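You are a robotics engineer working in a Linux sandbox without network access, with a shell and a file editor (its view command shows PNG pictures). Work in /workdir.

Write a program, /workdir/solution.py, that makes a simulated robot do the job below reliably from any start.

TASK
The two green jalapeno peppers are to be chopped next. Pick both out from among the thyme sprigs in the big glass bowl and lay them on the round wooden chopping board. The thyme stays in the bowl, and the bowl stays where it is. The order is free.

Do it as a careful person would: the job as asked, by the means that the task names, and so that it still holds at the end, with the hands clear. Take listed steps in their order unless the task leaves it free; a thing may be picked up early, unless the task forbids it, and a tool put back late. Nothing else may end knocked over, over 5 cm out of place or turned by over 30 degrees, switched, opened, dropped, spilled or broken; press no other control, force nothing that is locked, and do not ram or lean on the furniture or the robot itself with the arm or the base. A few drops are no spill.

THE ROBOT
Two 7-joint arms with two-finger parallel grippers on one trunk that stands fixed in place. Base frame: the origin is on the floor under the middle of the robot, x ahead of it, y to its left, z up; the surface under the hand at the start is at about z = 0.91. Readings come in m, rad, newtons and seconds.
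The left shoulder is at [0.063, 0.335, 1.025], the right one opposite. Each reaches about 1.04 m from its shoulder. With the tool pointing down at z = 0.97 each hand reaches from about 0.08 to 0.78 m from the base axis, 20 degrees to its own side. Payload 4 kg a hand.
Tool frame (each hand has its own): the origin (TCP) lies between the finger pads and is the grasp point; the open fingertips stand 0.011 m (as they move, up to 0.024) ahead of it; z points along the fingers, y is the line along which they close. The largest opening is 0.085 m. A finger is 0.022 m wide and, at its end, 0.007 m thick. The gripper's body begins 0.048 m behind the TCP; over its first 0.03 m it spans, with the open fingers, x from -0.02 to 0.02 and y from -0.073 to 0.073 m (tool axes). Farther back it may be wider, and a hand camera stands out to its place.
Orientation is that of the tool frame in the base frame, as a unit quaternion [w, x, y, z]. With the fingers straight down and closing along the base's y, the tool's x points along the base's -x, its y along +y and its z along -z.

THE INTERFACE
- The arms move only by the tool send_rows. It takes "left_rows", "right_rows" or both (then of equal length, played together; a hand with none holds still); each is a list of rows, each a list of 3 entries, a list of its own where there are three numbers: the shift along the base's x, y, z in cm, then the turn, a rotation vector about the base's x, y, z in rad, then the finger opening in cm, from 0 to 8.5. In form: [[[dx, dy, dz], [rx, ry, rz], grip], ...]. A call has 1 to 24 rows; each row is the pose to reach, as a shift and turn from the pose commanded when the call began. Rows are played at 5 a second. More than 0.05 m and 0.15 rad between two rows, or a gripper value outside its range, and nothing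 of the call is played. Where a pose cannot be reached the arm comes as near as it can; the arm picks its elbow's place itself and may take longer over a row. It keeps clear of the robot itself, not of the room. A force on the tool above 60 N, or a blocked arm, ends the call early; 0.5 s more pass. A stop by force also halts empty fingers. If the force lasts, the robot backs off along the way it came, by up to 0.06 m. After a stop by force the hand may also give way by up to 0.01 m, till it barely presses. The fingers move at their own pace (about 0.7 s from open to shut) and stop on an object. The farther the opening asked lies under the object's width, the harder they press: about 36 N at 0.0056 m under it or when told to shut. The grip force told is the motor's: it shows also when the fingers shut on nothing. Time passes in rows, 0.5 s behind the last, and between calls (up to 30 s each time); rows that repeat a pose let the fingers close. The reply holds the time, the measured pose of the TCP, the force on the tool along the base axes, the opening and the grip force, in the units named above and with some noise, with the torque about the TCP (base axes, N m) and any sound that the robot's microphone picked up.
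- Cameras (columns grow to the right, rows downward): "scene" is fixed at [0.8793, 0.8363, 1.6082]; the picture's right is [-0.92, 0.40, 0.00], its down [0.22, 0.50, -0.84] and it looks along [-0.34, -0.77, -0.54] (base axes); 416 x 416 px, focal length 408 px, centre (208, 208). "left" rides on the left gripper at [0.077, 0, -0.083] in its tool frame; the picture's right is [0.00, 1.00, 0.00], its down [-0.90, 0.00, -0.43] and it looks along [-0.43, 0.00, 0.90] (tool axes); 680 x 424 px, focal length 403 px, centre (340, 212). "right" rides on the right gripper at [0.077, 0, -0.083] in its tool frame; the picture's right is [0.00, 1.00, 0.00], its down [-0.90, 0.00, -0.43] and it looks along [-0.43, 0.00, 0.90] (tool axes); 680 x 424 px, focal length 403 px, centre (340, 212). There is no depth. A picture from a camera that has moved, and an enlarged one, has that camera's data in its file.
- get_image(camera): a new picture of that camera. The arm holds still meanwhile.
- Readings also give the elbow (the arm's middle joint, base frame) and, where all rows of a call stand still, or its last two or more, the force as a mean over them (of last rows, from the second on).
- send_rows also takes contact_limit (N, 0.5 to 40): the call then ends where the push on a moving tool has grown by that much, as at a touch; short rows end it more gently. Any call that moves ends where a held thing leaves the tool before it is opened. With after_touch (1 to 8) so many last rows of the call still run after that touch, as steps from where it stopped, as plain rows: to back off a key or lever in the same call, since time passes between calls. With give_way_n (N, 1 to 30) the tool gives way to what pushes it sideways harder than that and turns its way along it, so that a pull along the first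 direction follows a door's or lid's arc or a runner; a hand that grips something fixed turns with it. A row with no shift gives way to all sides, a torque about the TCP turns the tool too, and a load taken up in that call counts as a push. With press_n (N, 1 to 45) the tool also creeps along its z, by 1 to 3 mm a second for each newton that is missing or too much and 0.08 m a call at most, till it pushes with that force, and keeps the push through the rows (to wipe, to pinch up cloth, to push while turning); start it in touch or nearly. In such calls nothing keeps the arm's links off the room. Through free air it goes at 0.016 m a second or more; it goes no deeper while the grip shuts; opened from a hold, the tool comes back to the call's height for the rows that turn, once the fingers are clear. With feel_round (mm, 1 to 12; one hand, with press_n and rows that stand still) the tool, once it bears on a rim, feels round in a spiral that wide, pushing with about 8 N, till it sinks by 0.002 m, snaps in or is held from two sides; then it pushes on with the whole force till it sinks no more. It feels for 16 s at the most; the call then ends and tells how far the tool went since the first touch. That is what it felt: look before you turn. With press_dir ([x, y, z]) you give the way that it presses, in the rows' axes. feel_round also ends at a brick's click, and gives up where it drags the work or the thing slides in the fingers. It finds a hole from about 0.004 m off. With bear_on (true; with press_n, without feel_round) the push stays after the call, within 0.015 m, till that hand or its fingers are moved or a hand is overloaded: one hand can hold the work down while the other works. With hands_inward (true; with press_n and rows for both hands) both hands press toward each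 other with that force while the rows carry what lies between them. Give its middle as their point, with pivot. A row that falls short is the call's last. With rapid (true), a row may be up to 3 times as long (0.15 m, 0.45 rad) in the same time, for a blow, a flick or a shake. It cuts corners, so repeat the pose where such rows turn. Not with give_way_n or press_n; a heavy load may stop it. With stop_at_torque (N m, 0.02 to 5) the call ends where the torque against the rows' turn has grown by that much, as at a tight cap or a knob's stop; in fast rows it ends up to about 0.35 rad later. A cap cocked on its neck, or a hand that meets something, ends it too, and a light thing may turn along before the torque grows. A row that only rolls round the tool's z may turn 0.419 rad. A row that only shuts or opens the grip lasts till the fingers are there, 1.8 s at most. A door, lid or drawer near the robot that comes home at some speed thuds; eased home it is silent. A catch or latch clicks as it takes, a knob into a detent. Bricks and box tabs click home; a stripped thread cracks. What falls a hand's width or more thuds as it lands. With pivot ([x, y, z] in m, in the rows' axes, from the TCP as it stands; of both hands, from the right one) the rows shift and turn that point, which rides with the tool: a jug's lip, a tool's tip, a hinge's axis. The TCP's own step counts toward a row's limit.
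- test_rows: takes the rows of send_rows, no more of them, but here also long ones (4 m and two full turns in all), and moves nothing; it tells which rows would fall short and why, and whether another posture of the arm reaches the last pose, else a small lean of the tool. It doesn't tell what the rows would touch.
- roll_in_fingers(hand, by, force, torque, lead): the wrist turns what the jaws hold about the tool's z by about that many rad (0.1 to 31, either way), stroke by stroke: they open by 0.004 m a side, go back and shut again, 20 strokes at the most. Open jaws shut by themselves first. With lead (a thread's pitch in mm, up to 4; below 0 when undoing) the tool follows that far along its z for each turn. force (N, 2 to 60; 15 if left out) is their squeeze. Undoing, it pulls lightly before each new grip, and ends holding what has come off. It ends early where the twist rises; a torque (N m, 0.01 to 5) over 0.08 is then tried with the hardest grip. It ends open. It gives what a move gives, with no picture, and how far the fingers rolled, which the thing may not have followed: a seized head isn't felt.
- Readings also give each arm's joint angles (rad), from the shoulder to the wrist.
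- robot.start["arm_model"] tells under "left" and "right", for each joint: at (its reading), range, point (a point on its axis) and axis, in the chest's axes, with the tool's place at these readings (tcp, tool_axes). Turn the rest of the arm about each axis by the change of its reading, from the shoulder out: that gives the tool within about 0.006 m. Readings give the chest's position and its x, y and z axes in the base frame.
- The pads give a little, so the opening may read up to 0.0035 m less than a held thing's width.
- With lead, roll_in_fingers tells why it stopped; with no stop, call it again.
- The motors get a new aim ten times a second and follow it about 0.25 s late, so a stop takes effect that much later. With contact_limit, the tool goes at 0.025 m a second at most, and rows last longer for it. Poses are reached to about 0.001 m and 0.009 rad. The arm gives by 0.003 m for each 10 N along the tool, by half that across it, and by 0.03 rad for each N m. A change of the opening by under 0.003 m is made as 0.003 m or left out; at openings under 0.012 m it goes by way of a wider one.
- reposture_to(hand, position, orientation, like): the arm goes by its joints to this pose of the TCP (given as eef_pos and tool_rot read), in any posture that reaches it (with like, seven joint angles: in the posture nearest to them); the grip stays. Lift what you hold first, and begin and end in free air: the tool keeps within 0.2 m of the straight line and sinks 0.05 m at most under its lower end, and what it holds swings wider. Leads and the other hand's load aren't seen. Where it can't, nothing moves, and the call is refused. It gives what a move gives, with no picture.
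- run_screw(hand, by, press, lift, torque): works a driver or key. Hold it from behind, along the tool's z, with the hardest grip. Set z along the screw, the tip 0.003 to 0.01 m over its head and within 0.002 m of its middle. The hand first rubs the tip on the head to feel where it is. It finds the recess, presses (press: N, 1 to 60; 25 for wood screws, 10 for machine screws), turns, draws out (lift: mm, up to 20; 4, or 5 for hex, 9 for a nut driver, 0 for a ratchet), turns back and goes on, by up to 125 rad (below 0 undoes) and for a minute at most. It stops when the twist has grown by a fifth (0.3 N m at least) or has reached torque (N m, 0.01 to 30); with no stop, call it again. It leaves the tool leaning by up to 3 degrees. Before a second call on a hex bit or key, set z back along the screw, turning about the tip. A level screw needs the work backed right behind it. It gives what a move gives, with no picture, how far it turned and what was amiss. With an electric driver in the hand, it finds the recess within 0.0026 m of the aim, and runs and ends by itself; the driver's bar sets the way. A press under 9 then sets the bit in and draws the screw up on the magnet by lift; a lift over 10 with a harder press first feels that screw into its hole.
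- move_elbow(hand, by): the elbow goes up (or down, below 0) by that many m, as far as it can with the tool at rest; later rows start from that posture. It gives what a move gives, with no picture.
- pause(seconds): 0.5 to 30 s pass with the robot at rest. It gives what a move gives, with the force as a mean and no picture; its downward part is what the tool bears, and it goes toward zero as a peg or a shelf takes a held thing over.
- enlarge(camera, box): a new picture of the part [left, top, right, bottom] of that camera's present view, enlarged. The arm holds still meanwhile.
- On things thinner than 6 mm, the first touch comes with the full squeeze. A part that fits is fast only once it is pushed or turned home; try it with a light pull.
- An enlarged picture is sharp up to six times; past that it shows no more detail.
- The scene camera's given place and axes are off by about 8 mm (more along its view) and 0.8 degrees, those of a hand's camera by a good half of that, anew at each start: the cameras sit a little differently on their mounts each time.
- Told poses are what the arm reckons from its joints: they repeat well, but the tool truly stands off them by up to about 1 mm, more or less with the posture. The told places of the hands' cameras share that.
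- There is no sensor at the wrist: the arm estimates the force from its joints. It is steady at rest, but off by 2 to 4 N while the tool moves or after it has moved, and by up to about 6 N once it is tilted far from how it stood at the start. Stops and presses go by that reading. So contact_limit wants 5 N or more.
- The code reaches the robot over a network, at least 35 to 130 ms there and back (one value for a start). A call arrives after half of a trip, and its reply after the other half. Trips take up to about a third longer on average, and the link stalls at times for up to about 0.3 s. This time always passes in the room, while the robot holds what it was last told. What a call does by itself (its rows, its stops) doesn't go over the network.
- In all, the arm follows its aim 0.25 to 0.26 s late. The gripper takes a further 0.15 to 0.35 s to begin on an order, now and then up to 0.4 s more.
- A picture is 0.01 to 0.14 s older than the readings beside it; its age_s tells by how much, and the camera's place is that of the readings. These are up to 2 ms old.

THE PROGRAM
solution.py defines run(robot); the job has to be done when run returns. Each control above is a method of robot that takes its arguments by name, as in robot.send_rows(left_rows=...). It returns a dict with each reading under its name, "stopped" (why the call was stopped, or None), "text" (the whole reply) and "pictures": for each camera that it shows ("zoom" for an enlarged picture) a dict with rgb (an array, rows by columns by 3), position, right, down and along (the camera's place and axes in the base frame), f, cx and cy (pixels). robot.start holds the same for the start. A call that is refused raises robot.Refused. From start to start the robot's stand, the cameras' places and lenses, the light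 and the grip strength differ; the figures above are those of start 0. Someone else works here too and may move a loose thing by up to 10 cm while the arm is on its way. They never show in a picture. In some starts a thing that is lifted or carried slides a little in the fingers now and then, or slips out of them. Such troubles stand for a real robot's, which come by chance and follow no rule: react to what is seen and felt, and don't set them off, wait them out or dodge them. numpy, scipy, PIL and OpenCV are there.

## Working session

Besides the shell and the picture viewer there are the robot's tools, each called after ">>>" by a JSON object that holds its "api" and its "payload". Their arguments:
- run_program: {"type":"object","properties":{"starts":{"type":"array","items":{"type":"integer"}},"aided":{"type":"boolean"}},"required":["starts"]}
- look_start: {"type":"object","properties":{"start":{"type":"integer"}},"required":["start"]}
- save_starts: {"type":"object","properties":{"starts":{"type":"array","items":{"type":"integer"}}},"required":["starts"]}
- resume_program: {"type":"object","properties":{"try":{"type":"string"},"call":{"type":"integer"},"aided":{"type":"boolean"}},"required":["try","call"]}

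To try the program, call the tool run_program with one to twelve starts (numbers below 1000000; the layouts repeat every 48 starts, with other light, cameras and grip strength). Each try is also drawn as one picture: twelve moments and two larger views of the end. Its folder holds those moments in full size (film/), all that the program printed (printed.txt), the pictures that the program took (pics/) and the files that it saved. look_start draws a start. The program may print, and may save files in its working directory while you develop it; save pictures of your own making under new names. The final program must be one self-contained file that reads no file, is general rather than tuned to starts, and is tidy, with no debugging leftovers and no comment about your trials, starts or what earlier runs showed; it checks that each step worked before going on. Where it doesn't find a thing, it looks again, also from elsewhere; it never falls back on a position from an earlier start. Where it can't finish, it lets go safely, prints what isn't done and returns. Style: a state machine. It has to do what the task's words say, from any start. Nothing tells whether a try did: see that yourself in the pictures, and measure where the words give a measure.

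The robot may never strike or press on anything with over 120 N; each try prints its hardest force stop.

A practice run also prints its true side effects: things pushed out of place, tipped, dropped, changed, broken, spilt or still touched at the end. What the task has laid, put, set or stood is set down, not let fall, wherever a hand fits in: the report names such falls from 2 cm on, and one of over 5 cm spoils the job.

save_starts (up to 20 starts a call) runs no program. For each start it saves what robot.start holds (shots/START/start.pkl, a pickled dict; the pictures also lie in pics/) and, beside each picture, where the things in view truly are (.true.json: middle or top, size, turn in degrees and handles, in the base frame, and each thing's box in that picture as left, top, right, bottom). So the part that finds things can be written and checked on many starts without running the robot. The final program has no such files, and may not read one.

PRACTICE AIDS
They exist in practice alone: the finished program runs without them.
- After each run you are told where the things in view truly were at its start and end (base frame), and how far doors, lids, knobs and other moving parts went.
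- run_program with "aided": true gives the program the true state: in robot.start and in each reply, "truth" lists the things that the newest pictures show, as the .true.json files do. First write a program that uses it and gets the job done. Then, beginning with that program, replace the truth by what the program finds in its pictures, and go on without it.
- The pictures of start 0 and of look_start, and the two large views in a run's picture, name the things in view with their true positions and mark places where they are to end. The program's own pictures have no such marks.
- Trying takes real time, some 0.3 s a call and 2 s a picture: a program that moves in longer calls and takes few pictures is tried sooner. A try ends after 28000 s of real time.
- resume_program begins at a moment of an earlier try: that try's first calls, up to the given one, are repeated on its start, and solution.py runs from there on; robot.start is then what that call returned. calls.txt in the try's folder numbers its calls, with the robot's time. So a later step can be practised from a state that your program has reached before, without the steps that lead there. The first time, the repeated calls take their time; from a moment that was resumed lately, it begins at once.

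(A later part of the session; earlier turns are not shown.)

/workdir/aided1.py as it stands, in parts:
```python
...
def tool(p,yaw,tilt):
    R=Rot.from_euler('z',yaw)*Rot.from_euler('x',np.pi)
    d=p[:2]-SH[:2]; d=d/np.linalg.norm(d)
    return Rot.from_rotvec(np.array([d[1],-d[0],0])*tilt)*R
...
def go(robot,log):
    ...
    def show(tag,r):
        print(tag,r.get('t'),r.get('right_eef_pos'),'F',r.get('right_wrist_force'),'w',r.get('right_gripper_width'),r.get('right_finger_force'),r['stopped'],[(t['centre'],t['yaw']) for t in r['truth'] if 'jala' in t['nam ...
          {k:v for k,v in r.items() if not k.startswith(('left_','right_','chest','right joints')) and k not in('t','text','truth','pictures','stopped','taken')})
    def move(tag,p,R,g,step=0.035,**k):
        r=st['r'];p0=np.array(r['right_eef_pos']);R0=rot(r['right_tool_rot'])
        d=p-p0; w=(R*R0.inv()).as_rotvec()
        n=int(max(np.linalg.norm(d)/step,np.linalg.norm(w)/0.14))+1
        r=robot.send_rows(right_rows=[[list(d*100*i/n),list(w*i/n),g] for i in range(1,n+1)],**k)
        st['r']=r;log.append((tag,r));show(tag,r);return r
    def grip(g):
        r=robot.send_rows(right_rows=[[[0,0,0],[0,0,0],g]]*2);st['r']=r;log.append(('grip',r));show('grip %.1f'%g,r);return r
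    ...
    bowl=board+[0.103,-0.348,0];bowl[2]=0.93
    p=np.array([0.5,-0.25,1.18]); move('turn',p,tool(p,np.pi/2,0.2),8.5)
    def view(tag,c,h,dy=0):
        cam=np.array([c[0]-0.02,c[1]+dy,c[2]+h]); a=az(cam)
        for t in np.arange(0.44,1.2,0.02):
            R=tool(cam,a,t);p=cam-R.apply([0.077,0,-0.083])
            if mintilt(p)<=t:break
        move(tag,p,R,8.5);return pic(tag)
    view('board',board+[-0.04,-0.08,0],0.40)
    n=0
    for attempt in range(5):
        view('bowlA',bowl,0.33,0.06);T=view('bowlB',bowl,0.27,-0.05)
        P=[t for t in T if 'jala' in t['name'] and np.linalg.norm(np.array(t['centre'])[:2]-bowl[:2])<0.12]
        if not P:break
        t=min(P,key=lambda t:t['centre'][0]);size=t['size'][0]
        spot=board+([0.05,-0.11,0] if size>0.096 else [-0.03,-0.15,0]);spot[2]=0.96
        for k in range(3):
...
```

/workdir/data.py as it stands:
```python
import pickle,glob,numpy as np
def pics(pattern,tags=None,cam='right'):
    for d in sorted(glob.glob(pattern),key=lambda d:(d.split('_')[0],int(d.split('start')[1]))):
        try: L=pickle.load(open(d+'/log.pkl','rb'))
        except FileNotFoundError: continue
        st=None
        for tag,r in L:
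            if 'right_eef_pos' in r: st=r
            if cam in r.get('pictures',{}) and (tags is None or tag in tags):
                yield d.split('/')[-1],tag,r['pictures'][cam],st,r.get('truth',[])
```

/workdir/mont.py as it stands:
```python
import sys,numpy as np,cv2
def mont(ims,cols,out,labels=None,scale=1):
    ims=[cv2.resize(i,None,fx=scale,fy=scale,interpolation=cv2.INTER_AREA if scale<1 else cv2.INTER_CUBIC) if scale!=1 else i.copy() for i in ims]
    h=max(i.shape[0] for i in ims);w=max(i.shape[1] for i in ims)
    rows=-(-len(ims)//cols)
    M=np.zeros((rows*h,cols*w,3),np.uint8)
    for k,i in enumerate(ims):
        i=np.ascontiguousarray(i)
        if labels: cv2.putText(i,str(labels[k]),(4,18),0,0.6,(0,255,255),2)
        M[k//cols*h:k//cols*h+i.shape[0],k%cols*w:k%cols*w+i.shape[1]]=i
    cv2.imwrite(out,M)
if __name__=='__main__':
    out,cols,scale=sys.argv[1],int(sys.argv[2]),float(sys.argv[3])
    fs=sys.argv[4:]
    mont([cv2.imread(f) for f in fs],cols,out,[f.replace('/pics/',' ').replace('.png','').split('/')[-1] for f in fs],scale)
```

View /workdir/v/a.png

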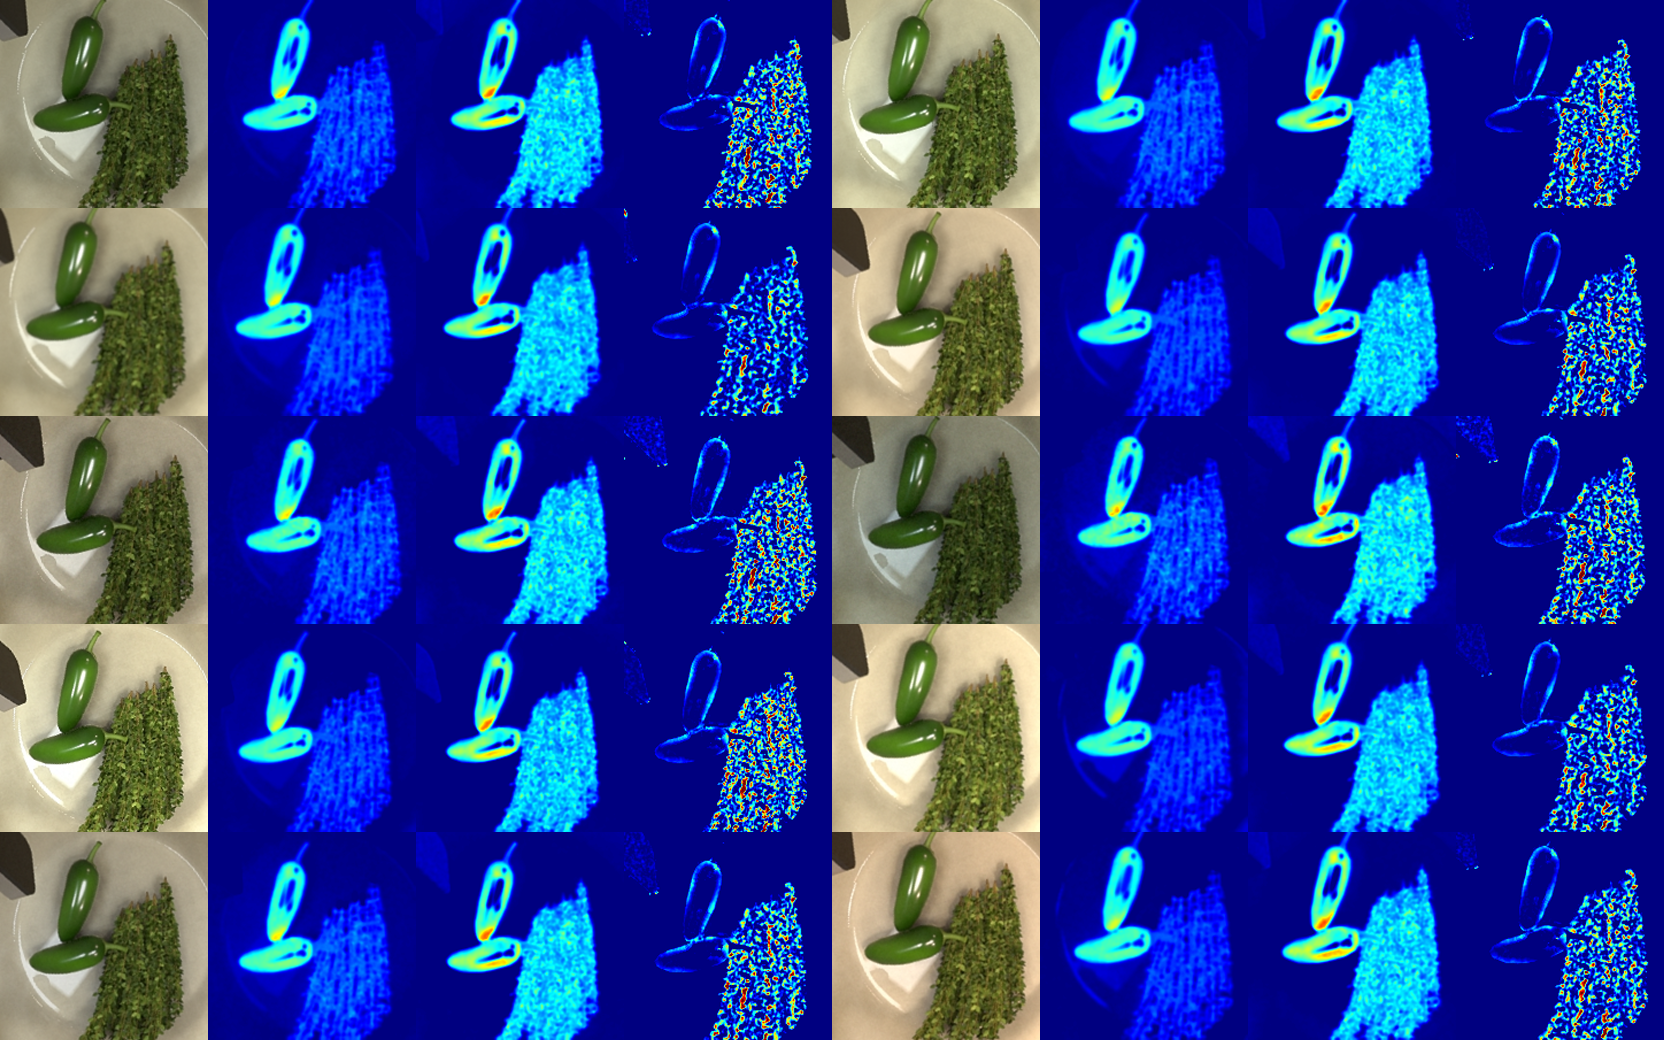

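```bash
cd /workdir; grep -h '^down\|^back' runs/004_start{6,11}/printed.txt | cut -c1-70; cat > solution.py <<'E'
import numpy as np, pickle
from scipy.spatial.transform import Rotation as Rot
def q(R): x=R.as_quat(); return [x[3],x[0],x[1],x[2]]
def run(robot):
    log=[]
    R=Rot.from_euler('y',-0.44)*Rot.from_euler('x',np.pi)
    r=robot.reposture_to(hand='left',position=[0.36,0.40,1.2],orientation=q(Rot.from_euler('z',-2.3)*Rot.from_euler('x',np.pi)),like=[-0.2,0,0,1.4,0,1.7,2.5]);print(r['t'],r['left_joint angles'],r['stopped'])
    r=robot.reposture_to(hand='right',position=[0.5,-0.25,1.2],orientation=q(R),like=[0.2,0,0,1.4,0,1.3,0]);print(r['t'],r['right_joint angles'],r['stopped'])
    log.append(('ready',r));log.append(('ready',robot.get_image(camera='right')))
    S=robot.start['pictures']['scene']
    p=np.array([0.72,0.0,1.2]);v=p-S['position'];v/=np.linalg.norm(v)
    z=np.cross(v,[0,0,1]);z/=np.linalg.norm(z);z*=np.sign(z@[1,0.5,0])
    p=p+z*0.08
    for k,(x,y) in enumerate([(np.cross(v,z),v),(v,np.cross(z,v))]):
        R=Rot.from_matrix(np.array([x,y,z]).T)
        r=robot.reposture_to(hand='right',position=list(p),orientation=q(R),like=r['right_joint angles']);log.append(('pose',r))
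        d=p-z*0.08-S['position'];u=208+S['f']*(d@S['right'])/(d@S['along']);w=208+S['f']*(d@S['down'])/(d@S['along']);h=0.15*S['f']/(d@S['along'])
        log.append(('side',robot.enlarge(camera='scene',box=[int(max(0,u-h)),int(max(0,w-h)),int(min(416,u+h)),int(min(416,w+h))])))
    pickle.dump(log,open('log.pkl','wb'))
E
```

```text
down 14.0 [0.751, -0.1821, 0.9476] F [0.3, 2.8, 1.4] w 0.0464 0.4 None
back 16.4 [0.7517, -0.1814, 0.9471] F [0.1, 5.4, 2.2] w 0.0464 0.0 Non
down 42.3 [0.803, -0.1899, 0.9455] F [-0.2, 0.9, 1.2] w 0.0464 0.2 Non
down 14.8 [0.7499, -0.1829, 0.9488] F [1.9, 1.2, 0.2] w 0.0459 0.1 sto
back 17.6 [0.7512, -0.183, 0.9489] F [2.2, 2.6, 1.5] w 0.0462 0.0 None
down 45.3 [0.8042, -0.1897, 0.9455] F [0.9, -0.8, 0.2] w 0.0462 0.1 No
```

>>> {"api": "run_program", "payload": {"starts": [10,3], "aided": true}}

```text
start 10: the program ran to its end; ended at 21 s after 7 calls; force stops 0; side effects: none; picture: runs/006_start10/film.png
truly, at the start (base frame, m): jalapeno pepper middle [0.757, -0.23, 0.931], turned -78.0 degrees; round chopping board middle [0.636, 0.15, 0.925], turned -155.0 degrees; jalapeno pepper middle [0.701, -0.229, 0.93], turned -19.0 degrees; peeled onion middle [0.522, 0.063, 0.966], turned -89.0 degrees; green onion trimming middle [0.46, -0.044, 0.912], turned -55.0 degrees; garlic chip middle [0.606, 0.066, 0.942], turned -72.0 degrees; onion peel middle [0.555, -0.518, 0.958], turned -18.0 degrees; onion peel middle [0.54, -0.511, 0.93], turned -90.0 degrees; scrap tub middle [0.575, -0.515, 0.952], turned -90.0 degrees; onion peel middle [0.57, -0.509, 0.934], turned -17.0 degrees; green onion trimming middle [0.563, -0.496, 0.916], turned -10.0 degrees; onion peel middle [0.562, -0.523, 0.938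], turned -49.0 degrees; onion peel middle [0.572, -0.541, 0.965], turned 88.0 degrees; onion peel middle [0.593, -0.537, 0.949], turned 20.0 degrees; onion peel middle [0.604, -0.521, 0.933], turned -86.0 degrees; onion peel middle [0.569, -0.548, 0.93], turned 6.0 degrees
truly, at the end (base frame, m): jalapeno pepper middle [0.757, -0.23, 0.931], turned -78.0 degrees; round chopping board middle [0.636, 0.15, 0.925], turned -155.0 degrees; jalapeno pepper middle [0.701, -0.229, 0.93], turned -19.0 degrees; corn cob middle [0.92, 0.018, 0.934], turned -113.0 degrees; thyme sprig middle [0.769, -0.164, 0.942], turned 1.0 degrees; thyme sprig middle [0.754, -0.149, 0.932], turned 4.0 degrees; silicone spatula middle [0.475, 0.45, 0.916], turned 70.0 degrees; thyme sprig middle [0.776, -0.182, 0.943], turned -4.0 degrees; garlic chip middle [0.606, 0.066, 0.942], turned -72.0 degrees; thyme sprig middle [0.768, -0.17, 0.93], turned 1.0 degrees; glass mixing bowl middle [0.739, -0.198, 0.96], turned -90.0 degrees; thyme sprig middle [0.777, -0.19, 0.932], turned -3.0 degrees; thyme sprig middle [0.772, -0.202, 0.943], turned -14.0 degrees; thyme sprig middle [0.781, -0.204, 0.933], turned -10.0 degrees; footed amber bowl middle [1.044, -0.074, 0.953], turned -90.0 degrees; peeled onion middle [0.522, 0.063, 0.966], turned -89.0 degrees
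truly, parts that move: hob front left knob turns from 0 (shut) to 160 (open) degrees: 0 at the start, 0 to 0 on the way, 0 at the end
3.0 [-0.061, -0.003, 0.176, 1.37, -0.002, 1.777, 2.536] None
11.5 [0.742, 0.003, 0.496, 1.457, 0.112, 1.257, -0.258] None

start 3: the program crashed; ended at 14 s after 6 calls; force stops 0; side effects: none; picture: runs/006_start3/film.png
truly, at the start (base frame, m): jalapeno pepper middle [0.707, -0.18, 0.931], turned -78.0 degrees; round chopping board middle [0.586, 0.2, 0.925], turned -155.0 degrees; jalapeno pepper middle [0.651, -0.179, 0.93], turned -19.0 degrees; peeled onion middle [0.472, 0.113, 0.966], turned -89.0 degrees; green onion trimming middle [0.41, 0.006, 0.912], turned -55.0 degrees; garlic chip middle [0.556, 0.116, 0.942], turned -72.0 degrees; onion peel middle [0.522, -0.491, 0.965], turned 88.0 degrees; onion peel middle [0.505, -0.468, 0.958], turned -18.0 degrees; onion peel middle [0.49, -0.461, 0.93], turned -90.0 degrees; onion peel middle [0.512, -0.473, 0.938], turned -49.0 degrees; onion peel middle [0.519, -0.498, 0.93], turned 6.0 degrees; scrap tub middle [0.525, -0.465, 0.952], turned -90.0 degrees; onion peel middle [0.543, -0.487, 0.949], turned 20.0 degrees; onion peel middle [0.52, -0.459, 0.934], turned -17.0 degrees; onion peel middle [0.554, -0.471, 0.933], turned -86.0 degrees; dishwasher program dial middle [0.333, 0.25, 0.777], turned to 0.0 degrees (shut 0.0, open 240.0)
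truly, at the end (base frame, m): jalapeno pepper middle [0.707, -0.18, 0.931], turned -78.0 degrees; round chopping board middle [0.586, 0.2, 0.925], turned -155.0 degrees; jalapeno pepper middle [0.651, -0.179, 0.93], turned -19.0 degrees; corn cob middle [0.87, 0.068, 0.934], turned -113.0 degrees; silicone spatula middle [0.425, 0.5, 0.916], turned 70.0 degrees; thyme sprig middle [0.719, -0.114, 0.942], turned 1.0 degrees; garlic chip middle [0.556, 0.116, 0.942], turned -72.0 degrees; thyme sprig middle [0.704, -0.099, 0.932], turned 4.0 degrees; thyme sprig middle [0.726, -0.132, 0.943], turned -4.0 degrees; thyme sprig middle [0.718, -0.12, 0.93], turned 1.0 degrees; glass mixing bowl middle [0.689, -0.148, 0.96], turned -90.0 degrees; thyme sprig middle [0.727, -0.14, 0.932], turned -3.0 degrees; thyme sprig middle [0.722, -0.152, 0.943], turned -14.0 degrees; thyme sprig middle [0.731, -0.154, 0.933], turned -10.0 degrees; peeled onion middle [0.472, 0.113, 0.966], turned -89.0 degrees; salt shaker middle [0.55, 0.585, 0.954], turned -90.0 degrees
truly, parts that move: dishwasher program dial turns from 0 (shut) to 240 (open) degrees: 0 at the start, 0 to 0 on the way, 0 at the end
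2.7 [0.098, -0.01, 0.33, 1.375, 0.003, 1.773, 2.531] None
9.4 [0.15, 0.016, -0.106, 1.447, 0.119, 1.253, -0.267] None
Traceback (most recent call last):
  File "solution.py", line 16, in run
    r=robot.reposture_to(hand='right',position=list(p),orientation=q(R),like=r['right_joint angles']);log.append(('pose',r))
Refused: it found no way there; nothing moved
```

```bash
cd /workdir; python3 - <<'E'
import numpy as np,cv2
from data import pics
from mont import mont
from scipy.spatial.transform import Rotation as Rot
out=[]
for k,(d,tag,p,st,T) in enumerate(pics('runs/006_*',['side'],'zoom')):
    q=st['right_tool_rot'];R=Rot.from_quat(q[1:]+q[:1]).as_matrix()
    s=2800;a=np.arange(-0.13*s,0.13*s)/s;z=np.arange(-0.22*s,0.04*s)/s
    P=np.array(st['right_eef_pos'])+a[None,:,None]*R[:,k]+z[:,None,None]*R[:,2]-p['position']
    dd=P@p['along'];u=p['cx']+p['f']*(P@p['right'])/dd-.5;v=p['cy']+p['f']*(P@p['down'])/dd-.5
    I=cv2.remap(p['rgb'],u.astype('f4'),v.astype('f4'),cv2.INTER_CUBIC)[...,::-1];I=(255*(I/255)**0.6).astype('u1').copy()
    for x in range(-12,13,2):
        c=int((x/100+0.13)*s);cv2.line(I,(c,0),(c,2000),(255,255,0) if x else (0,0,255),1);cv2.putText(I,str(x),(c,12),0,0.45,(0,0,255),1)
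    for x in range(-22,4,2):
        c=int((x/100+0.22)*s);cv2.line(I,(0,c),(2000,c),(255,255,0) if x else (0,0,255),1);cv2.putText(I,str(x),(0,c),0,0.45,(0,0,255),1)
    out.append(I)
mont(out,2,'v/a.png')
E
```

```text
(no output)
```

View /workdir/v/a.png

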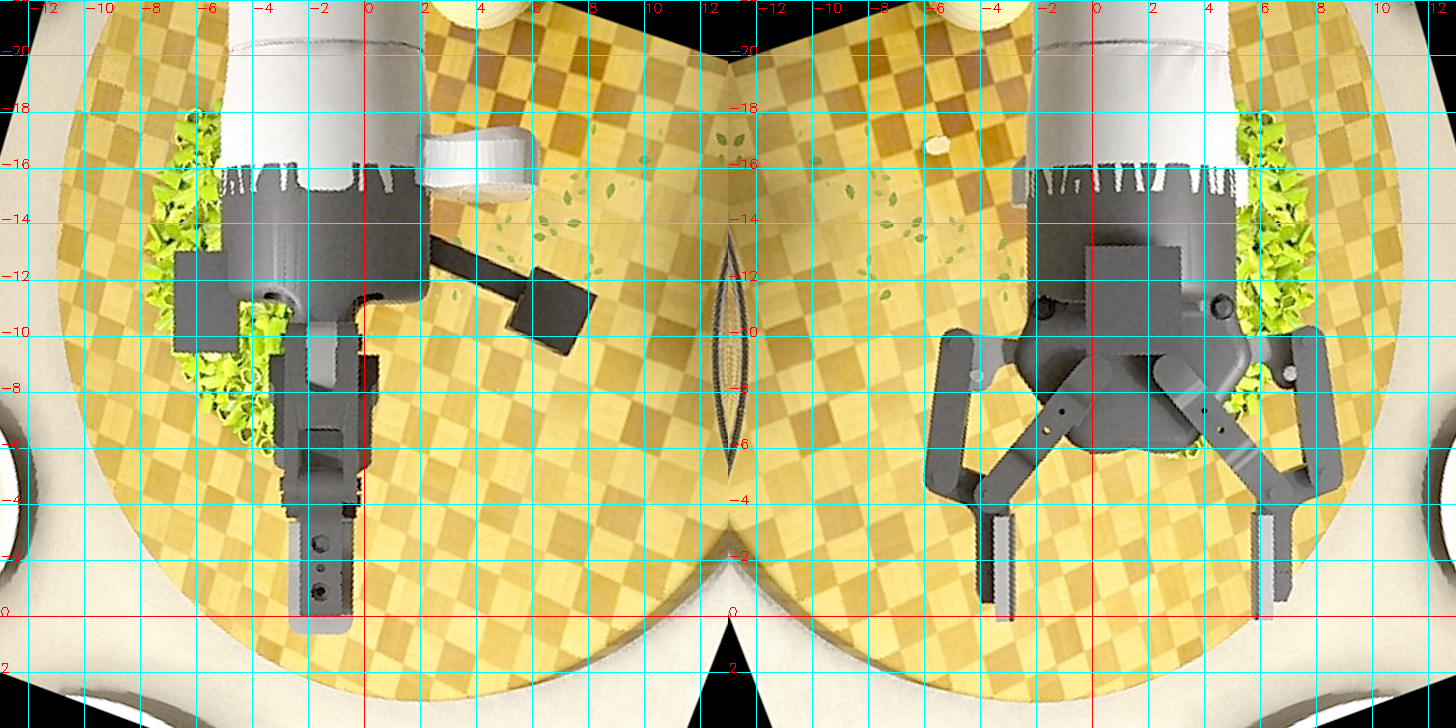

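```bash
cd /workdir; python3 - <<'E'
s=open('aided1.py').read()
s=s[:s.index("    view('board'")]
s=s.replace("print(tag,r.get('t')","0 and print(tag,r.get('t')")
s+='''
    u=np.array([-0.85,0.53,0]);R=tool(bowl,np.arctan2(u[1],u[0])-np.pi/2,0.0)
    move('a',bowl+u*0.03+[0,0,0.13],R,0);z=0.96
    for rad in (0.04,0.065,0.075,0.085,0.095,0.105,0.115,0.125,0.135,0.145):
        p=bowl+u*(rad-0.007);p[2]=z+0.022;move('a',p,R,0,contact_limit=8)
        r=move('t',p-[0,0,0.046],R,0,step=0.002,contact_limit=5);z=r['right_eef_pos'][2]
        print(round(np.linalg.norm(np.array(r['right_eef_pos'])[:2]-bowl[:2])+0.007,4),round(z-0.024,4),bool(r['stopped']))
        move('a',np.array(r['right_eef_pos'])+[0,0,0.015],R,0)
    p[2]=1.08;move('a',p,R,0)
    t=min([t for t in T if 'jala' in t['name']],key=lambda t:t['centre'][0])
    yaw=np.radians(t['yaw']);c=np.array(t['centre'])+0.008*np.array([np.cos(yaw),np.sin(yaw),0]);c[2]=0.945;R=tool(c,yaw,0)
    move('a',c+[0,0,0.1],R,4.2);move('a',c,R,4.2,contact_limit=8)
    for w in (3.1,2.8,2.5,2.2,1.9):
        r=grip(w);print(w,r['right_gripper_width'],r['right_finger_force'])
    grip(4.2);move('a',c+[0,0,0.1],R,4.2)
'''
open('solution.py','w').write(s)
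E
```

```text
(no output)
```

>>> {"api": "run_program", "payload": {"starts": [18], "aided": true}}

```text
start 18: the program ran to its end; ended at 70 s after 42 calls; force stops 0; side effects: thyme was pushed out of place; picture: runs/007_start18/film.png
truly, at the start (base frame, m): jalapeno pepper middle [0.707, -0.18, 0.931], turned -78.0 degrees; round chopping board middle [0.586, 0.2, 0.925], turned -155.0 degrees; jalapeno pepper middle [0.651, -0.179, 0.93], turned -19.0 degrees; peeled onion middle [0.472, 0.113, 0.966], turned -89.0 degrees; green onion trimming middle [0.41, 0.006, 0.912], turned -55.0 degrees; garlic chip middle [0.556, 0.116, 0.942], turned -72.0 degrees; onion peel middle [0.505, -0.468, 0.958], turned -18.0 degrees; dishwasher program dial middle [0.333, 0.25, 0.777], turned to 0.0 degrees (shut 0.0, open 240.0); onion peel middle [0.491, -0.461, 0.93], turned -90.0 degrees; scrap tub middle [0.525, -0.465, 0.952], turned -90.0 degrees; green onion trimming middle [0.513, -0.446, 0.916], turned -10.0 degrees; onion peel middle [0.52, -0.459, 0.934], turned -17.0 degrees; onion peel middle [0.512, -0.473, 0.938], turned -49.0 degrees; onion peel middle [0.522, -0.491, 0.965], turned 89.0 degrees; dishwasher start button middle [0.342, -0.03, 0.771], slid to -0.0 (shut 0.0, open 0.002); onion peel middle [0.543, -0.487, 0.949], turned 20.0 degrees
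truly, at the end (base frame, m): jalapeno pepper middle [0.706, -0.181, 0.931], turned -77.0 degrees; round chopping board middle [0.586, 0.2, 0.925], turned -155.0 degrees; jalapeno pepper middle [0.65, -0.179, 0.93], turned -22.0 degrees; glass mixing bowl middle [0.689, -0.148, 0.96], turned -90.0 degrees; thyme sprig middle [0.722, -0.151, 0.943], turned -14.0 degrees; thyme sprig middle [0.724, -0.13, 0.943], turned -3.0 degrees; thyme sprig middle [0.73, -0.154, 0.933], turned -9.0 degrees; thyme sprig middle [0.726, -0.14, 0.932], turned -4.0 degrees; thyme sprig middle [0.72, -0.103, 0.94], turned -5.0 degrees; thyme sprig middle [0.717, -0.119, 0.93], turned 0.0 degrees; thyme sprig middle [0.702, -0.097, 0.932], turned 7.0 degrees; white wine bottle middle [0.795, -0.325, 1.058], turned -160.0 degrees; peeled onion middle [0.472, 0.113, 0.966], turned -89.0 degrees; green onion trimming middle [0.41, 0.006, 0.912], turned -55.0 degrees; garlic chip middle [0.556, 0.116, 0.942], turned -72.0 degrees; onion peel middle [0.554, -0.471, 0.933], turned -86.0 degrees
truly, parts that move: dishwasher program dial turns from 0 (shut) to 240 (open) degrees: 0 at the start, 0 to 0 on the way, 0 at the end; dishwasher start button slides from 0 (shut) to 2 (open) mm: -0 at the start, -0 to -0 on the way, -0 at the end
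0.0403 0.9271 True
0.0652 0.923 True
0.0752 0.9229 True
0.0851 0.9179 True
0.0945 0.9338 True
0.1039 0.9452 True
0.1149 0.9584 True
0.1239 0.9697 True
0.1333 0.9909 True
0.1446 1.0099 True
3.1 0.0308 0.1
2.8 0.0281 0.1
2.5 0.0255 1.5
2.2 0.0247 9.0
1.9 0.0243 18.9
```

```bash
cd /workdir; mkdir -p parts; cat > parts/a_head.py <<'E'
"""Pick the two jalapenos out of the glass bowl and lay them on the round chopping board.

The right arm does the work. The scene camera tells roughly where bowl and board stand,
and the hand camera measures everything else. The state machine is the class Job.
Lengths are in m and angles in rad, in the base frame unless said otherwise.
"""
from dataclasses import dataclass, replace
from enum import Enum, auto
from itertools import product

import cv2
import numpy as np
from scipy.ndimage import distance_transform_edt, map_coordinates
from scipy.spatial.transform import Rotation

# Shapes of the things.
TABLE_Z = 0.91
BOARD_Z = TABLE_Z + 0.030
BOARD_RADIUS = 0.228
RIM_Z = TABLE_Z + 0.100
RIM_RADIUS = 0.145
FLOOR_Z = TABLE_Z + 0.007
WALL_Z = TABLE_Z + np.array([0.007, 0.024, 0.035, 0.060, 0.081, 0.100])
WALL_INSIDE = np.array([0.084, 0.095, 0.104, 0.124, 0.133, 0.139])
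WALL_OUTSIDE = np.array([0.100, 0.113, 0.122, 0.139, 0.147, 0.150])
PEPPER_COUNT = 2
PEPPER_RADIUS = 0.013
PEPPER_HALF_LENGTH = 0.036
STEM_LENGTH = 0.024

# Shape of the right arm; the camera's place is in the tool frame.
SHOULDER = np.array([0.06, -0.33, 1.025])
UPPER_ARM, FOREARM, HAND_LENGTH = 0.421, 0.314, 0.3095
CAMERA_PLACE = np.array([0.077, 0.0, -0.083])
CAMERA_PITCH = 0.444
PAD_HALF_WIDTH = 0.011
PAD_THICKNESS = 0.007
FINGER_THICKNESS = 0.013

# How the work is done.
WIDE_OPEN = 0.085
PICK_OPENING = 0.039
SQUEEZE_STEP = 0.0031
TIGHTEST_OPENING = 0.017
FIRM_GRIP_N = 4.0
SLACK_GRIP_N = 2.0
TOUCH_N = 6.0
TIP_GAP = 0.002
NEAR, HOVER = 0.035, 0.09
CARRY_Z = RIM_Z + 0.047
BOARD_MARGIN = 0.045
MOST_PICKS = 14
MOST_SURVEYS = 30

UP = np.array([0.0, 0.0, 1.0])


# ---------------------------------------------------------------- geometry

def heading(angle):
    return np.array([np.cos(angle), np.sin(angle), 0.0])


def at_height(point, z):
    return np.array([point[0], point[1], z])


def flat_distance(points, other):
    return np.linalg.norm((np.asarray(points) - other)[..., :2], axis=-1)


def wrapped(angle, period=2 * np.pi):
    return (angle + period / 2) % period - period / 2


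def bearing(point):
    """Direction in which the shoulder sees a point."""
    return np.arctan2(point[1] - SHOULDER[1], point[0] - SHOULDER[0])


def turning(vector):
    return Rotation.from_rotvec(vector).as_matrix()


def leaning(direction, angle):
    """Turn that swings downward fingers toward a direction."""
    return turning(heading(direction - np.pi / 2) * angle)


def downward(yaw):
    """Tool axes with the fingers straight down and the camera toward yaw."""
    return turning(UP * yaw) @ np.diag([1.0, -1.0, -1.0])


def lattice(xs, ys, zs):
    return np.array(list(product(xs, ys, zs)), float)


@dataclass(frozen=True)
class Pose:
    position: np.ndarray
    axes: np.ndarray

    def to_base(self, points):
        return points @ self.axes.T + self.position

    def to_tool(self, points):
        return (points - self.position) @ self.axes

    def shifted(self, by):
        return Pose(self.position + by, self.axes)

    def backed(self, distance):
        return self.shifted(-distance * self.axes[:, 2])

    def turned(self, turn, about):
        return Pose(about + turn @ (self.position - about), turn @ self.axes)

    def way_to(self, other):
        turn = Rotation.from_matrix(other.axes @ self.axes.T).as_rotvec()
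        return other.position - self.position, turn


def reachable(pose):
    """Whether the arm, elbow up, reaches a pose with some room left in its joints."""
    to_wrist = pose.backed(HAND_LENGTH).position - SHOULDER
    span = np.linalg.norm(to_wrist)
    if not 0.30 < span < UPPER_ARM + FOREARM - 0.011:
        return False
    direction = np.arctan2(to_wrist[1], to_wrist[0])
    slope = (np.arcsin(to_wrist[2] / span)
             - np.arccos((FOREARM ** 2 + span ** 2 - UPPER_ARM ** 2) / (2 * FOREARM * span)))
    forearm = heading(direction) * np.cos(slope) + UP * np.sin(slope)
    roll = wrapped(np.arctan2(pose.axes[1, 1], pose.axes[0, 1]) + np.pi / 2 - direction)
    return forearm @ pose.axes[:, 2] > np.cos(1.9) and abs(roll) < 2.6


def within_reach(pose):
    """The pose, leaning away from the shoulder as far as is needed to reach it."""
    for angle in np.arange(0.0, 1.0, 0.02):
        leant = pose.turned(leaning(bearing(pose.position), angle), pose.position)
        if reachable(leant):
            return leant
    return pose


def raised(pose, z):
    return within_reach(pose.shifted(UP * max(0.0, z - pose.position[2])))


def viewing_pose(target, height):
    """Pose from which the hand camera looks at a target as steeply as it can, or None."""
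    direction = bearing(target)
    for slant in np.arange(0.0, 0.9, 0.03):
        axes = leaning(direction, CAMERA_PITCH + slant) @ downward(direction)
        camera = target + height * (UP - np.tan(slant) * heading(direction))
        pose = Pose(camera - axes @ CAMERA_PLACE, axes)
        if reachable(pose):
            return pose
    return None


def tip_reach(opening):
    """How far the fingertips stand ahead of the TCP."""
    return 0.024 - 0.013 * (opening / WIDE_OPEN) ** 2.6


def fingertip_points(opening):
    """Corners of both fingers' ends in the tool frame."""
    tip, edges = tip_reach(opening), (-PAD_HALF_WIDTH, PAD_HALF_WIDTH)
    pad, back = opening / 2 + PAD_THICKNESS, opening / 2 + FINGER_THICKNESS
    return np.vstack([lattice(edges, (-pad, pad), [tip]), lattice(edges, (-back, back), [tip - 0.007])])


# Outline of the hand behind the fingers: knuckles, plug, flange, camera and wrist housing.
HAND_POINTS = np.vstack([
    lattice((-0.015, 0.015), (-0.053, 0.053), [-0.02]),
    lattice((-0.02, 0.02), (-0.068, 0.068), (-0.06, -0.09)),
    lattice([-0.055], (-0.018, 0.018), (-0.083, -0.10, -0.12)),
    lattice((-0.036, 0.036), (-0.036, 0.036), (-0.10, -0.14, -0.18)),
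    lattice((0.064, 0.098), (-0.025, 0.025), (-0.082, -0.115)),
    lattice([0.076], (-0.045, 0.045), [-0.137]),
])
# The fingers' ends over their whole stroke on a pepper.
STROKE_POINTS = np.vstack([fingertip_points(PICK_OPENING), fingertip_points(2 * PEPPER_RADIUS)])


def gap_to_bowl(points, bowl, inside):
    """Least distance of some points from the bowl's wall; negative beyond it."""
    radius, z = flat_distance(points, bowl), points[..., 2]
    if inside:
        sideways = np.interp(z, WALL_Z, WALL_INSIDE) - radius
    else:
        sideways = radius - np.interp(z, WALL_Z, WALL_OUTSIDE)
    return np.where(z > RIM_Z, np.hypot(np.maximum(sideways, 0), z - RIM_Z), 0.85 * sideways).min(axis=-1)


class Ground(Enum):
    """What a pepper lies on; the value is that surface's height."""
    BOWL = FLOOR_Z
    BOARD = BOARD_Z
    TABLE = TABLE_Z


E
cat > parts/b_see.py <<'E'
# ---------------------------------------------------------------- seeing

def disc(size):
    return cv2.getStructuringElement(cv2.MORPH_ELLIPSE, (size, size))


def blurred(image, sigma):
    return cv2.GaussianBlur(image.astype(np.float32), (0, 0), sigma)


def matched(image, kernel):
    return cv2.filter2D(image.astype(np.float32), -1, kernel.astype(np.float32), borderType=cv2.BORDER_CONSTANT)


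class Grid:
    """A level square of cells round a middle; rows go along x and columns along y."""

    def __init__(self, middle, half_size, cell):
        self.cell = cell
        steps = np.arange(-round(half_size / cell), round(half_size / cell) + 1) * cell
        self.points = middle + np.stack(np.broadcast_arrays(steps[:, None], steps[None, :], 0.0), axis=-1)

    def read(self, values, points):
        index = (points - self.points[0, 0])[..., :2] / self.cell
        return map_coordinates(values, np.moveaxis(index, -1, 0), order=1, mode="nearest")

    def peak(self, values):
        index = np.unravel_index(np.argmax(values), values.shape)
        return self.points[index], values[index]

    def distance_from(self, mask):
        return distance_transform_edt(~mask) * self.cell if mask.any() else np.ones(mask.shape)


def grey_samples(picture):
    """Colours of a picture's pale parts, which show the camera's colour cast."""
    colours = picture["rgb"][::8, ::8].reshape(-1, 3).astype(float)
    most, least = colours.max(axis=1), colours.min(axis=1)
    pale = colours[(least > 0.58 * most) & (most > 80) & (most < 250)]
    return np.vstack([pale / pale[:, 1:2], np.ones(3)])


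class View:
    """A picture, freed of its colour cast, with its camera."""

    def __init__(self, picture, greys, camera_shift=0.0):
        self.rgb = (picture["rgb"] / np.median(greys, axis=0)).astype(np.float32)
        self.position = np.asarray(picture["position"]) + camera_shift
        self.axes = np.array([picture["right"], picture["down"], picture["along"]]).T
        self.focal = picture["f"]
        self.centre = np.array([picture["cx"], picture["cy"]]) - 0.5
        self.unhidden = np.ones(self.rgb.shape[:2], np.uint8)
        red, green, blue = cv2.split(np.log(blurred(self.rgb, 1.0) + 8))
        self.green_over_red, self.green_over_blue = green - red, green - blue

    def pixels(self, points):
        local = (points - self.position) @ self.axes
        return self.centre + self.focal * local[..., :2] / np.maximum(local[..., 2:], 0.02)

    def read(self, image, points):
        where = np.moveaxis(self.pixels(points)[..., ::-1], -1, 0)
        return map_coordinates(image.astype(np.float32), where, order=1, mode="nearest")

    def from_above(self, image, grid):
        return cv2.remap(image.astype(np.float32), self.pixels(grid.points).astype(np.float32), None, cv2.INTER_LINEAR)

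    def shows(self, grid):
        return self.from_above(self.unhidden, grid) > 0.99

    def hide(self, corners):
        """Leave out what a convex body covers."""
        cv2.fillConvexPoly(self.unhidden, cv2.convexHull(self.pixels(corners).astype(np.int32)), 0)

    def ray(self, point):
        return (point - self.position) / np.linalg.norm(point - self.position)

    def slid_to(self, point, z):
        """The place at height z that looks the same as a point."""
        ray = self.ray(point)
        return point + ray * (z - point[2]) / ray[2]

    def green(self):
        return (self.green_over_red > 0.1) & (self.green_over_blue > 0.2)

    def wooden(self):
        return (self.green_over_red < -0.04) & (self.green_over_blue - self.green_over_red > 0.6)

    def bare(self, ground):
        """Where the picture shows a ground with nothing on it."""
        if ground is Ground.BOARD:
            return self.wooden()
        return np.maximum(self.green_over_blue, self.green_over_blue - self.green_over_red) < 0.33


def mount_error(views, poses):
    """Where the hand camera truly sits, from its told place, by the open pads' outline (tool axes)."""
    tip = tip_reach(WIDE_OPEN)
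    sides = (-WIDE_OPEN / 2, WIDE_OPEN / 2)
    ends = lattice(np.linspace(-0.009, 0.009, 10), sides, [tip])
    flanks = lattice([-PAD_HALF_WIDTH], sides, tip - np.linspace(0.002, 0.018, 10))
    edge = np.vstack([ends, flanks])
    outward = 0.0008 * np.vstack([np.tile((0, 0, 1), (len(ends), 1)), np.tile((-1, 0, 0), (len(flanks), 1))])
    error = np.zeros(3)
    for step, count, blur in ((0.0015, 11, 2.5), (0.0003, 7, 1.0)):
        steps = np.arange(-count, count + 1) * step
        trials = error + lattice(steps, steps, steps)
        points = edge - trials[:, None]
        contrast = 0.0
        for view, pose in zip(views, poses):
            light = blurred(np.sqrt(view.rgb[..., :2].mean(axis=2)), blur)
            rise = view.read(light, pose.to_base(points + outward)) - view.read(light, pose.to_base(points - outward))
            contrast = contrast + rise.mean(axis=1)
        error = trials[np.argmax(contrast)]
    return error


def find_board(view, near, spread):
    """Middle of the board's top, by its round wooden outline, or None."""
    grid = Grid(at_height(near, BOARD_Z), spread + BOARD_RADIUS + 0.03, 0.004)
    wood = (2 * view.from_above(view.wooden(), grid) - 1) * view.shows(grid)
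    beyond = flat_distance(Grid(np.zeros(3), BOARD_RADIUS + 0.03, grid.cell).points, 0) - BOARD_RADIUS
    outline = -np.sign(beyond) * (np.abs(beyond) < 0.025)
    middle, score = grid.peak(matched(wood, outline / np.abs(outline).sum()))
    return middle if score > 0.35 else None


def find_bowl(view, near, spread):
    """Middle of the bowl's floor, by its rim's thin dark line round something green, or None."""
    grid = Grid(at_height(near, RIM_Z - 0.002), spread + RIM_RADIUS + 0.02, 0.002)
    light = np.log(view.from_above(blurred(view.rgb.mean(axis=2), 0.6), grid) + 20)
    shown = cv2.erode(view.shows(grid).astype(np.uint8), disc(9))

    def fetched(image, offset):
        shift = np.float32([[1, 0, -offset[1] / grid.cell], [0, 1, -offset[0] / grid.cell]])
        return cv2.warpAffine(image, shift, image.shape[::-1])

    votes = []
    for angle in np.linspace(0, np.pi, 32, endpoint=False):
        out = heading(angle)
        dip = np.minimum(fetched(light, 0.006 * out), fetched(light, -0.006 * out)) - light
        line = cv2.dilate(np.clip(dip / 0.25, 0, 1) * shown, disc(3))
        votes.append((fetched(line, RIM_RADIUS * out) + fetched(line, -RIM_RADIUS * out)) / 2)
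    below = Grid(at_height(near, FLOOR_Z + PEPPER_RADIUS), spread + RIM_RADIUS + 0.02, grid.cell)
    filled = cv2.blur(view.from_above(view.green(), below), (90, 90)) > 0.03
    middle, score = grid.peak(blurred(np.mean(votes, axis=0), 0.8) * filled)
    return at_height(middle, FLOOR_Z) if score > 0.3 else None


@dataclass(frozen=True, eq=False)
class Pepper:
    middle: np.ndarray
    yaw: float
    view: View
    ground: Ground = None

    def along(self, distances):
        return self.middle + np.outer(distances, heading(self.yaw))


def pod_distance(offsets, yaw):
    """Distance from a pod's outline as seen from above; negative within it."""
    along = np.abs(offsets @ heading(yaw)) - (PEPPER_HALF_LENGTH - PEPPER_RADIUS)
    return np.hypot(np.maximum(along, 0), offsets @ heading(yaw + np.pi / 2)) - PEPPER_RADIUS


def pepper_skin(view, grid):
    """From 0 to 1, how deeply green and free of leafy texture each cell is."""
    light = np.log(np.minimum(blurred(view.from_above(view.rgb[..., 1], grid), 0.6), 110) + 15)
    leafy = blurred(cv2.morphologyEx(light, cv2.MORPH_BLACKHAT, disc(7)), 2.5)
    green = view.from_above(view.green_over_red * view.green() * view.unhidden, grid)
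    skin = np.clip((green - leafy - 0.10) / 0.14, 0, 1)
    without_glints = cv2.morphologyEx(skin, cv2.MORPH_CLOSE, disc(15))
    return np.where(leafy < 0.06, without_glints, skin)


def find_peppers(view, near, spread):
    """The peppers that a view shows round a point, taken to lie at that point's height."""
    grid = Grid(near, spread, 0.002)
    fine = Grid(near, grid.points[-1, 0, 0] - near[0], grid.cell / 2)
    skin = blurred(pepper_skin(view, fine), 0.8)[::2, ::2]
    offsets = Grid(np.zeros(3), 0.05, grid.cell).points
    yaws = np.linspace(0, np.pi, 18, endpoint=False)
    fits = []
    for yaw in yaws:
        distance = pod_distance(offsets, yaw)
        body, halo = distance < -0.002, (distance > 0.004) & (distance < 0.010)
        fits.append(matched(skin, body / body.sum() - 0.7 * halo / halo.sum()))
    fit, best_yaw = np.max(fits, axis=0), yaws[np.argmax(fits, axis=0)]

    peppers = []
    while fit.max() > 0.58:
        pepper = Pepper(grid.peak(fit)[0], best_yaw.flat[np.argmax(fit)], view)
        fit[pod_distance(grid.points - pepper.middle, pepper.yaw) < 0.008] = 0
        peppers.append(pepper)

    for _ in range(2):
        distances = [pod_distance(grid.points - pepper.middle, pepper.yaw) for pepper in peppers]
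        for index, distance in enumerate(distances):
            own = (distance < 0.006) & (distance <= np.min(distances, axis=0))
            points, weights = grid.points[own], skin[own] + 1e-6
            spreads = np.cov(points.T, aweights=weights)
            yaw = 0.5 * np.arctan2(2 * spreads[0, 1], spreads[0, 0] - spreads[1, 1])
            peppers[index] = Pepper(np.average(points, axis=0, weights=weights), yaw, view)
    return peppers


def crossing(sightings):
    """Where the lines of sight to one pepper meet, or None if they are nearly parallel."""
    rays = [sighting.view.ray(sighting.middle) for sighting in sightings]
    if min(one @ other for one in rays for other in rays) > np.cos(0.25):
        return None
    across = [np.eye(3) - np.outer(ray, ray) for ray in rays]
    return np.linalg.solve(sum(across), sum(part @ sighting.middle for part, sighting in zip(across, sightings)))


def rides_along(before, after):
    """Whether leaves keep their place in the hand camera's picture while the hand moves."""
    first, second = (blurred(view.rgb[..., 1], 1.5) - blurred(view.rgb[..., 1], 6) for view in (before, after))
    energy = np.sqrt(blurred(first * first, 8) * blurred(second * second, 8))
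    alike = blurred(first * second, 8) > 0.8 * energy + 2
    return np.count_nonzero(alike & before.green() & after.green() & (after.unhidden > 0)) > 600


E
cat parts/a_head.py parts/b_see.py > lib.py
cat > t1.py <<'E'
import pickle,json,numpy as np,time,lib
from lib import *
last=[0]
op=Grid.peak
def pk(s,v):
    r=op(s,v);last[0]=r[1];d=flat_distance(s.points,r[0]);last[1:]=[v[d>0.08].max()];return r
Grid.peak=pk
for s in range(36):
    S=pickle.load(open(f'shots/{s}/start.pkl','rb'));T=json.load(open(f'shots/{s}/pics/000_scene.true.json'))['things']
    b=np.array([t['centre'] for t in T if 'board' in t['name']][0]);w=b+[0.103,-0.348,0]
    p=S['pictures']['scene'];v=View(p,grey_samples(p));t=time.time()
    B=find_board(v,np.array([0.65,-0.1,0]),0.5);s1=list(last);W=find_bowl(v,np.array([0.65,-0.1,0]),0.45)
    f=lambda a,b:None if a is None else np.round((a-b)[:2]*1000)
    print(s,f(B,b),np.round(s1,2),f(W,w),np.round(last,2),round(time.time()-t,2))
E
python3 t1.py
```

```text
0 [6. 2.] [0.76 0.16] [ 7. -8.] [0.52 0.28] 0.31
1 [  4. -12.] [0.85 0.16] [ 7. -0.] [0.81 0.2 ] 0.22
2 [ 10. -10.] [0.87 0.15] [ 11. -20.] [0.58 0.28] 0.24
3 [  8. -24.] [0.88 0.14] [ -3. -16.] [0.82 0.26] 0.22
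4 [ -6. -20.] [0.77 0.15] [-7. -4.] [0.66 0.24] 0.2
5 [-10.  18.] [0.93 0.15] [-7. 14.] [0.78 0.31] 0.21
6 [-8. -8.] [0.87 0.16] [-7.  4.] [0.78 0.22] 0.21
7 [ 14. -22.] [0.81 0.15] [  5. -12.] [0.75 0.23] 0.21
8 [-24.  12.] [0.6  0.16] [-19.   6.] [0.53 0.2 ] 0.2
9 [-2.  4.] [0.69 0.15] [-11.   8.] [0.88 0.22] 0.21
10 [-14.  10.] [0.85 0.15] [-11.  12.] [0.96 0.26] 0.25
11 [-20.  16.] [0.77 0.16] [-15.  14.] [0.73 0.32] 0.2
12 [ 22. -22.] [0.85 0.15] [  5. -16.] [0.8  0.27] 0.2
13 [8. 4.] [0.56 0.16] [ -7. -16.] [0.5  0.29] 0.19
14 [-6. 12.] [0.84 0.15] [-3.  4.] [0.61 0.28] 0.19
15 [-18.   2.] [0.68 0.15] [-11.  -6.] [0.57 0.3 ] 0.19
16 [ 0. -4.] [0.81 0.15] [-5.  4.] [0.66 0.21] 0.2
17 [46.  6.] [0.81 0.14] [29. 14.] [0.41 0.28] 0.2
18 [8. 4.] [0.87 0.16] [1. 2.] [0.73 0.32] 0.22
19 [-10. -12.] [0.59 0.16] [-17. -20.] [0.56 0.28] 0.21
20 [-6. 22.] [0.75 0.16] [-17.  20.] [0.34 0.25] 0.24
21 [ 36. -12.] [0.84 0.13] [25. -4.] [0.86 0.24] 0.22
22 [22. -6.] [0.87 0.15] [17. -4.] [0.87 0.26] 0.21
23 [-4.  4.] [0.71 0.15] [-7. -0.] [0.7 0.3] 0.19
24 [ 2. -0.] [0.83 0.16] [-7.  4.] [0.81 0.22] 0.2
25 [-30.   6.] [0.59 0.16] [-27. -10.] [0.53 0.29] 0.2
26 [52. -8.] [0.8  0.15] [31. -0.] [0.42 0.22] 0.2
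27 [-2. -6.] [0.81 0.16] [-7. -8.] [0.64 0.29] 0.21
28 [ 8. 12.] [0.79 0.17] [ 1. -4.] [0.44 0.24] 0.21
29 [ 10. -12.] [0.87 0.15] [ 3. -8.] [0.71 0.28] 0.22
30 [6. 2.] [0.53 0.19] [-15.  -0.] [0.66 0.3 ] 0.25
31 [-8. -0.] [0.81 0.16] [-11.  -2.] [0.9  0.28] 0.2
32 [30. -2.] [0.84 0.16] [29.  2.] [0.73 0.31] 0.2
33 [ 4. 12.] [0.73 0.16] [-7.  2.] [0.51 0.28] 0.21
34 [10. -8.] [0.87 0.16] [  1. -16.] [0.61 0.31] 0.2
35 [ -4. -12.] [0.83 0.16] [-5. -8.] [0.79 0.25] 0.2
```

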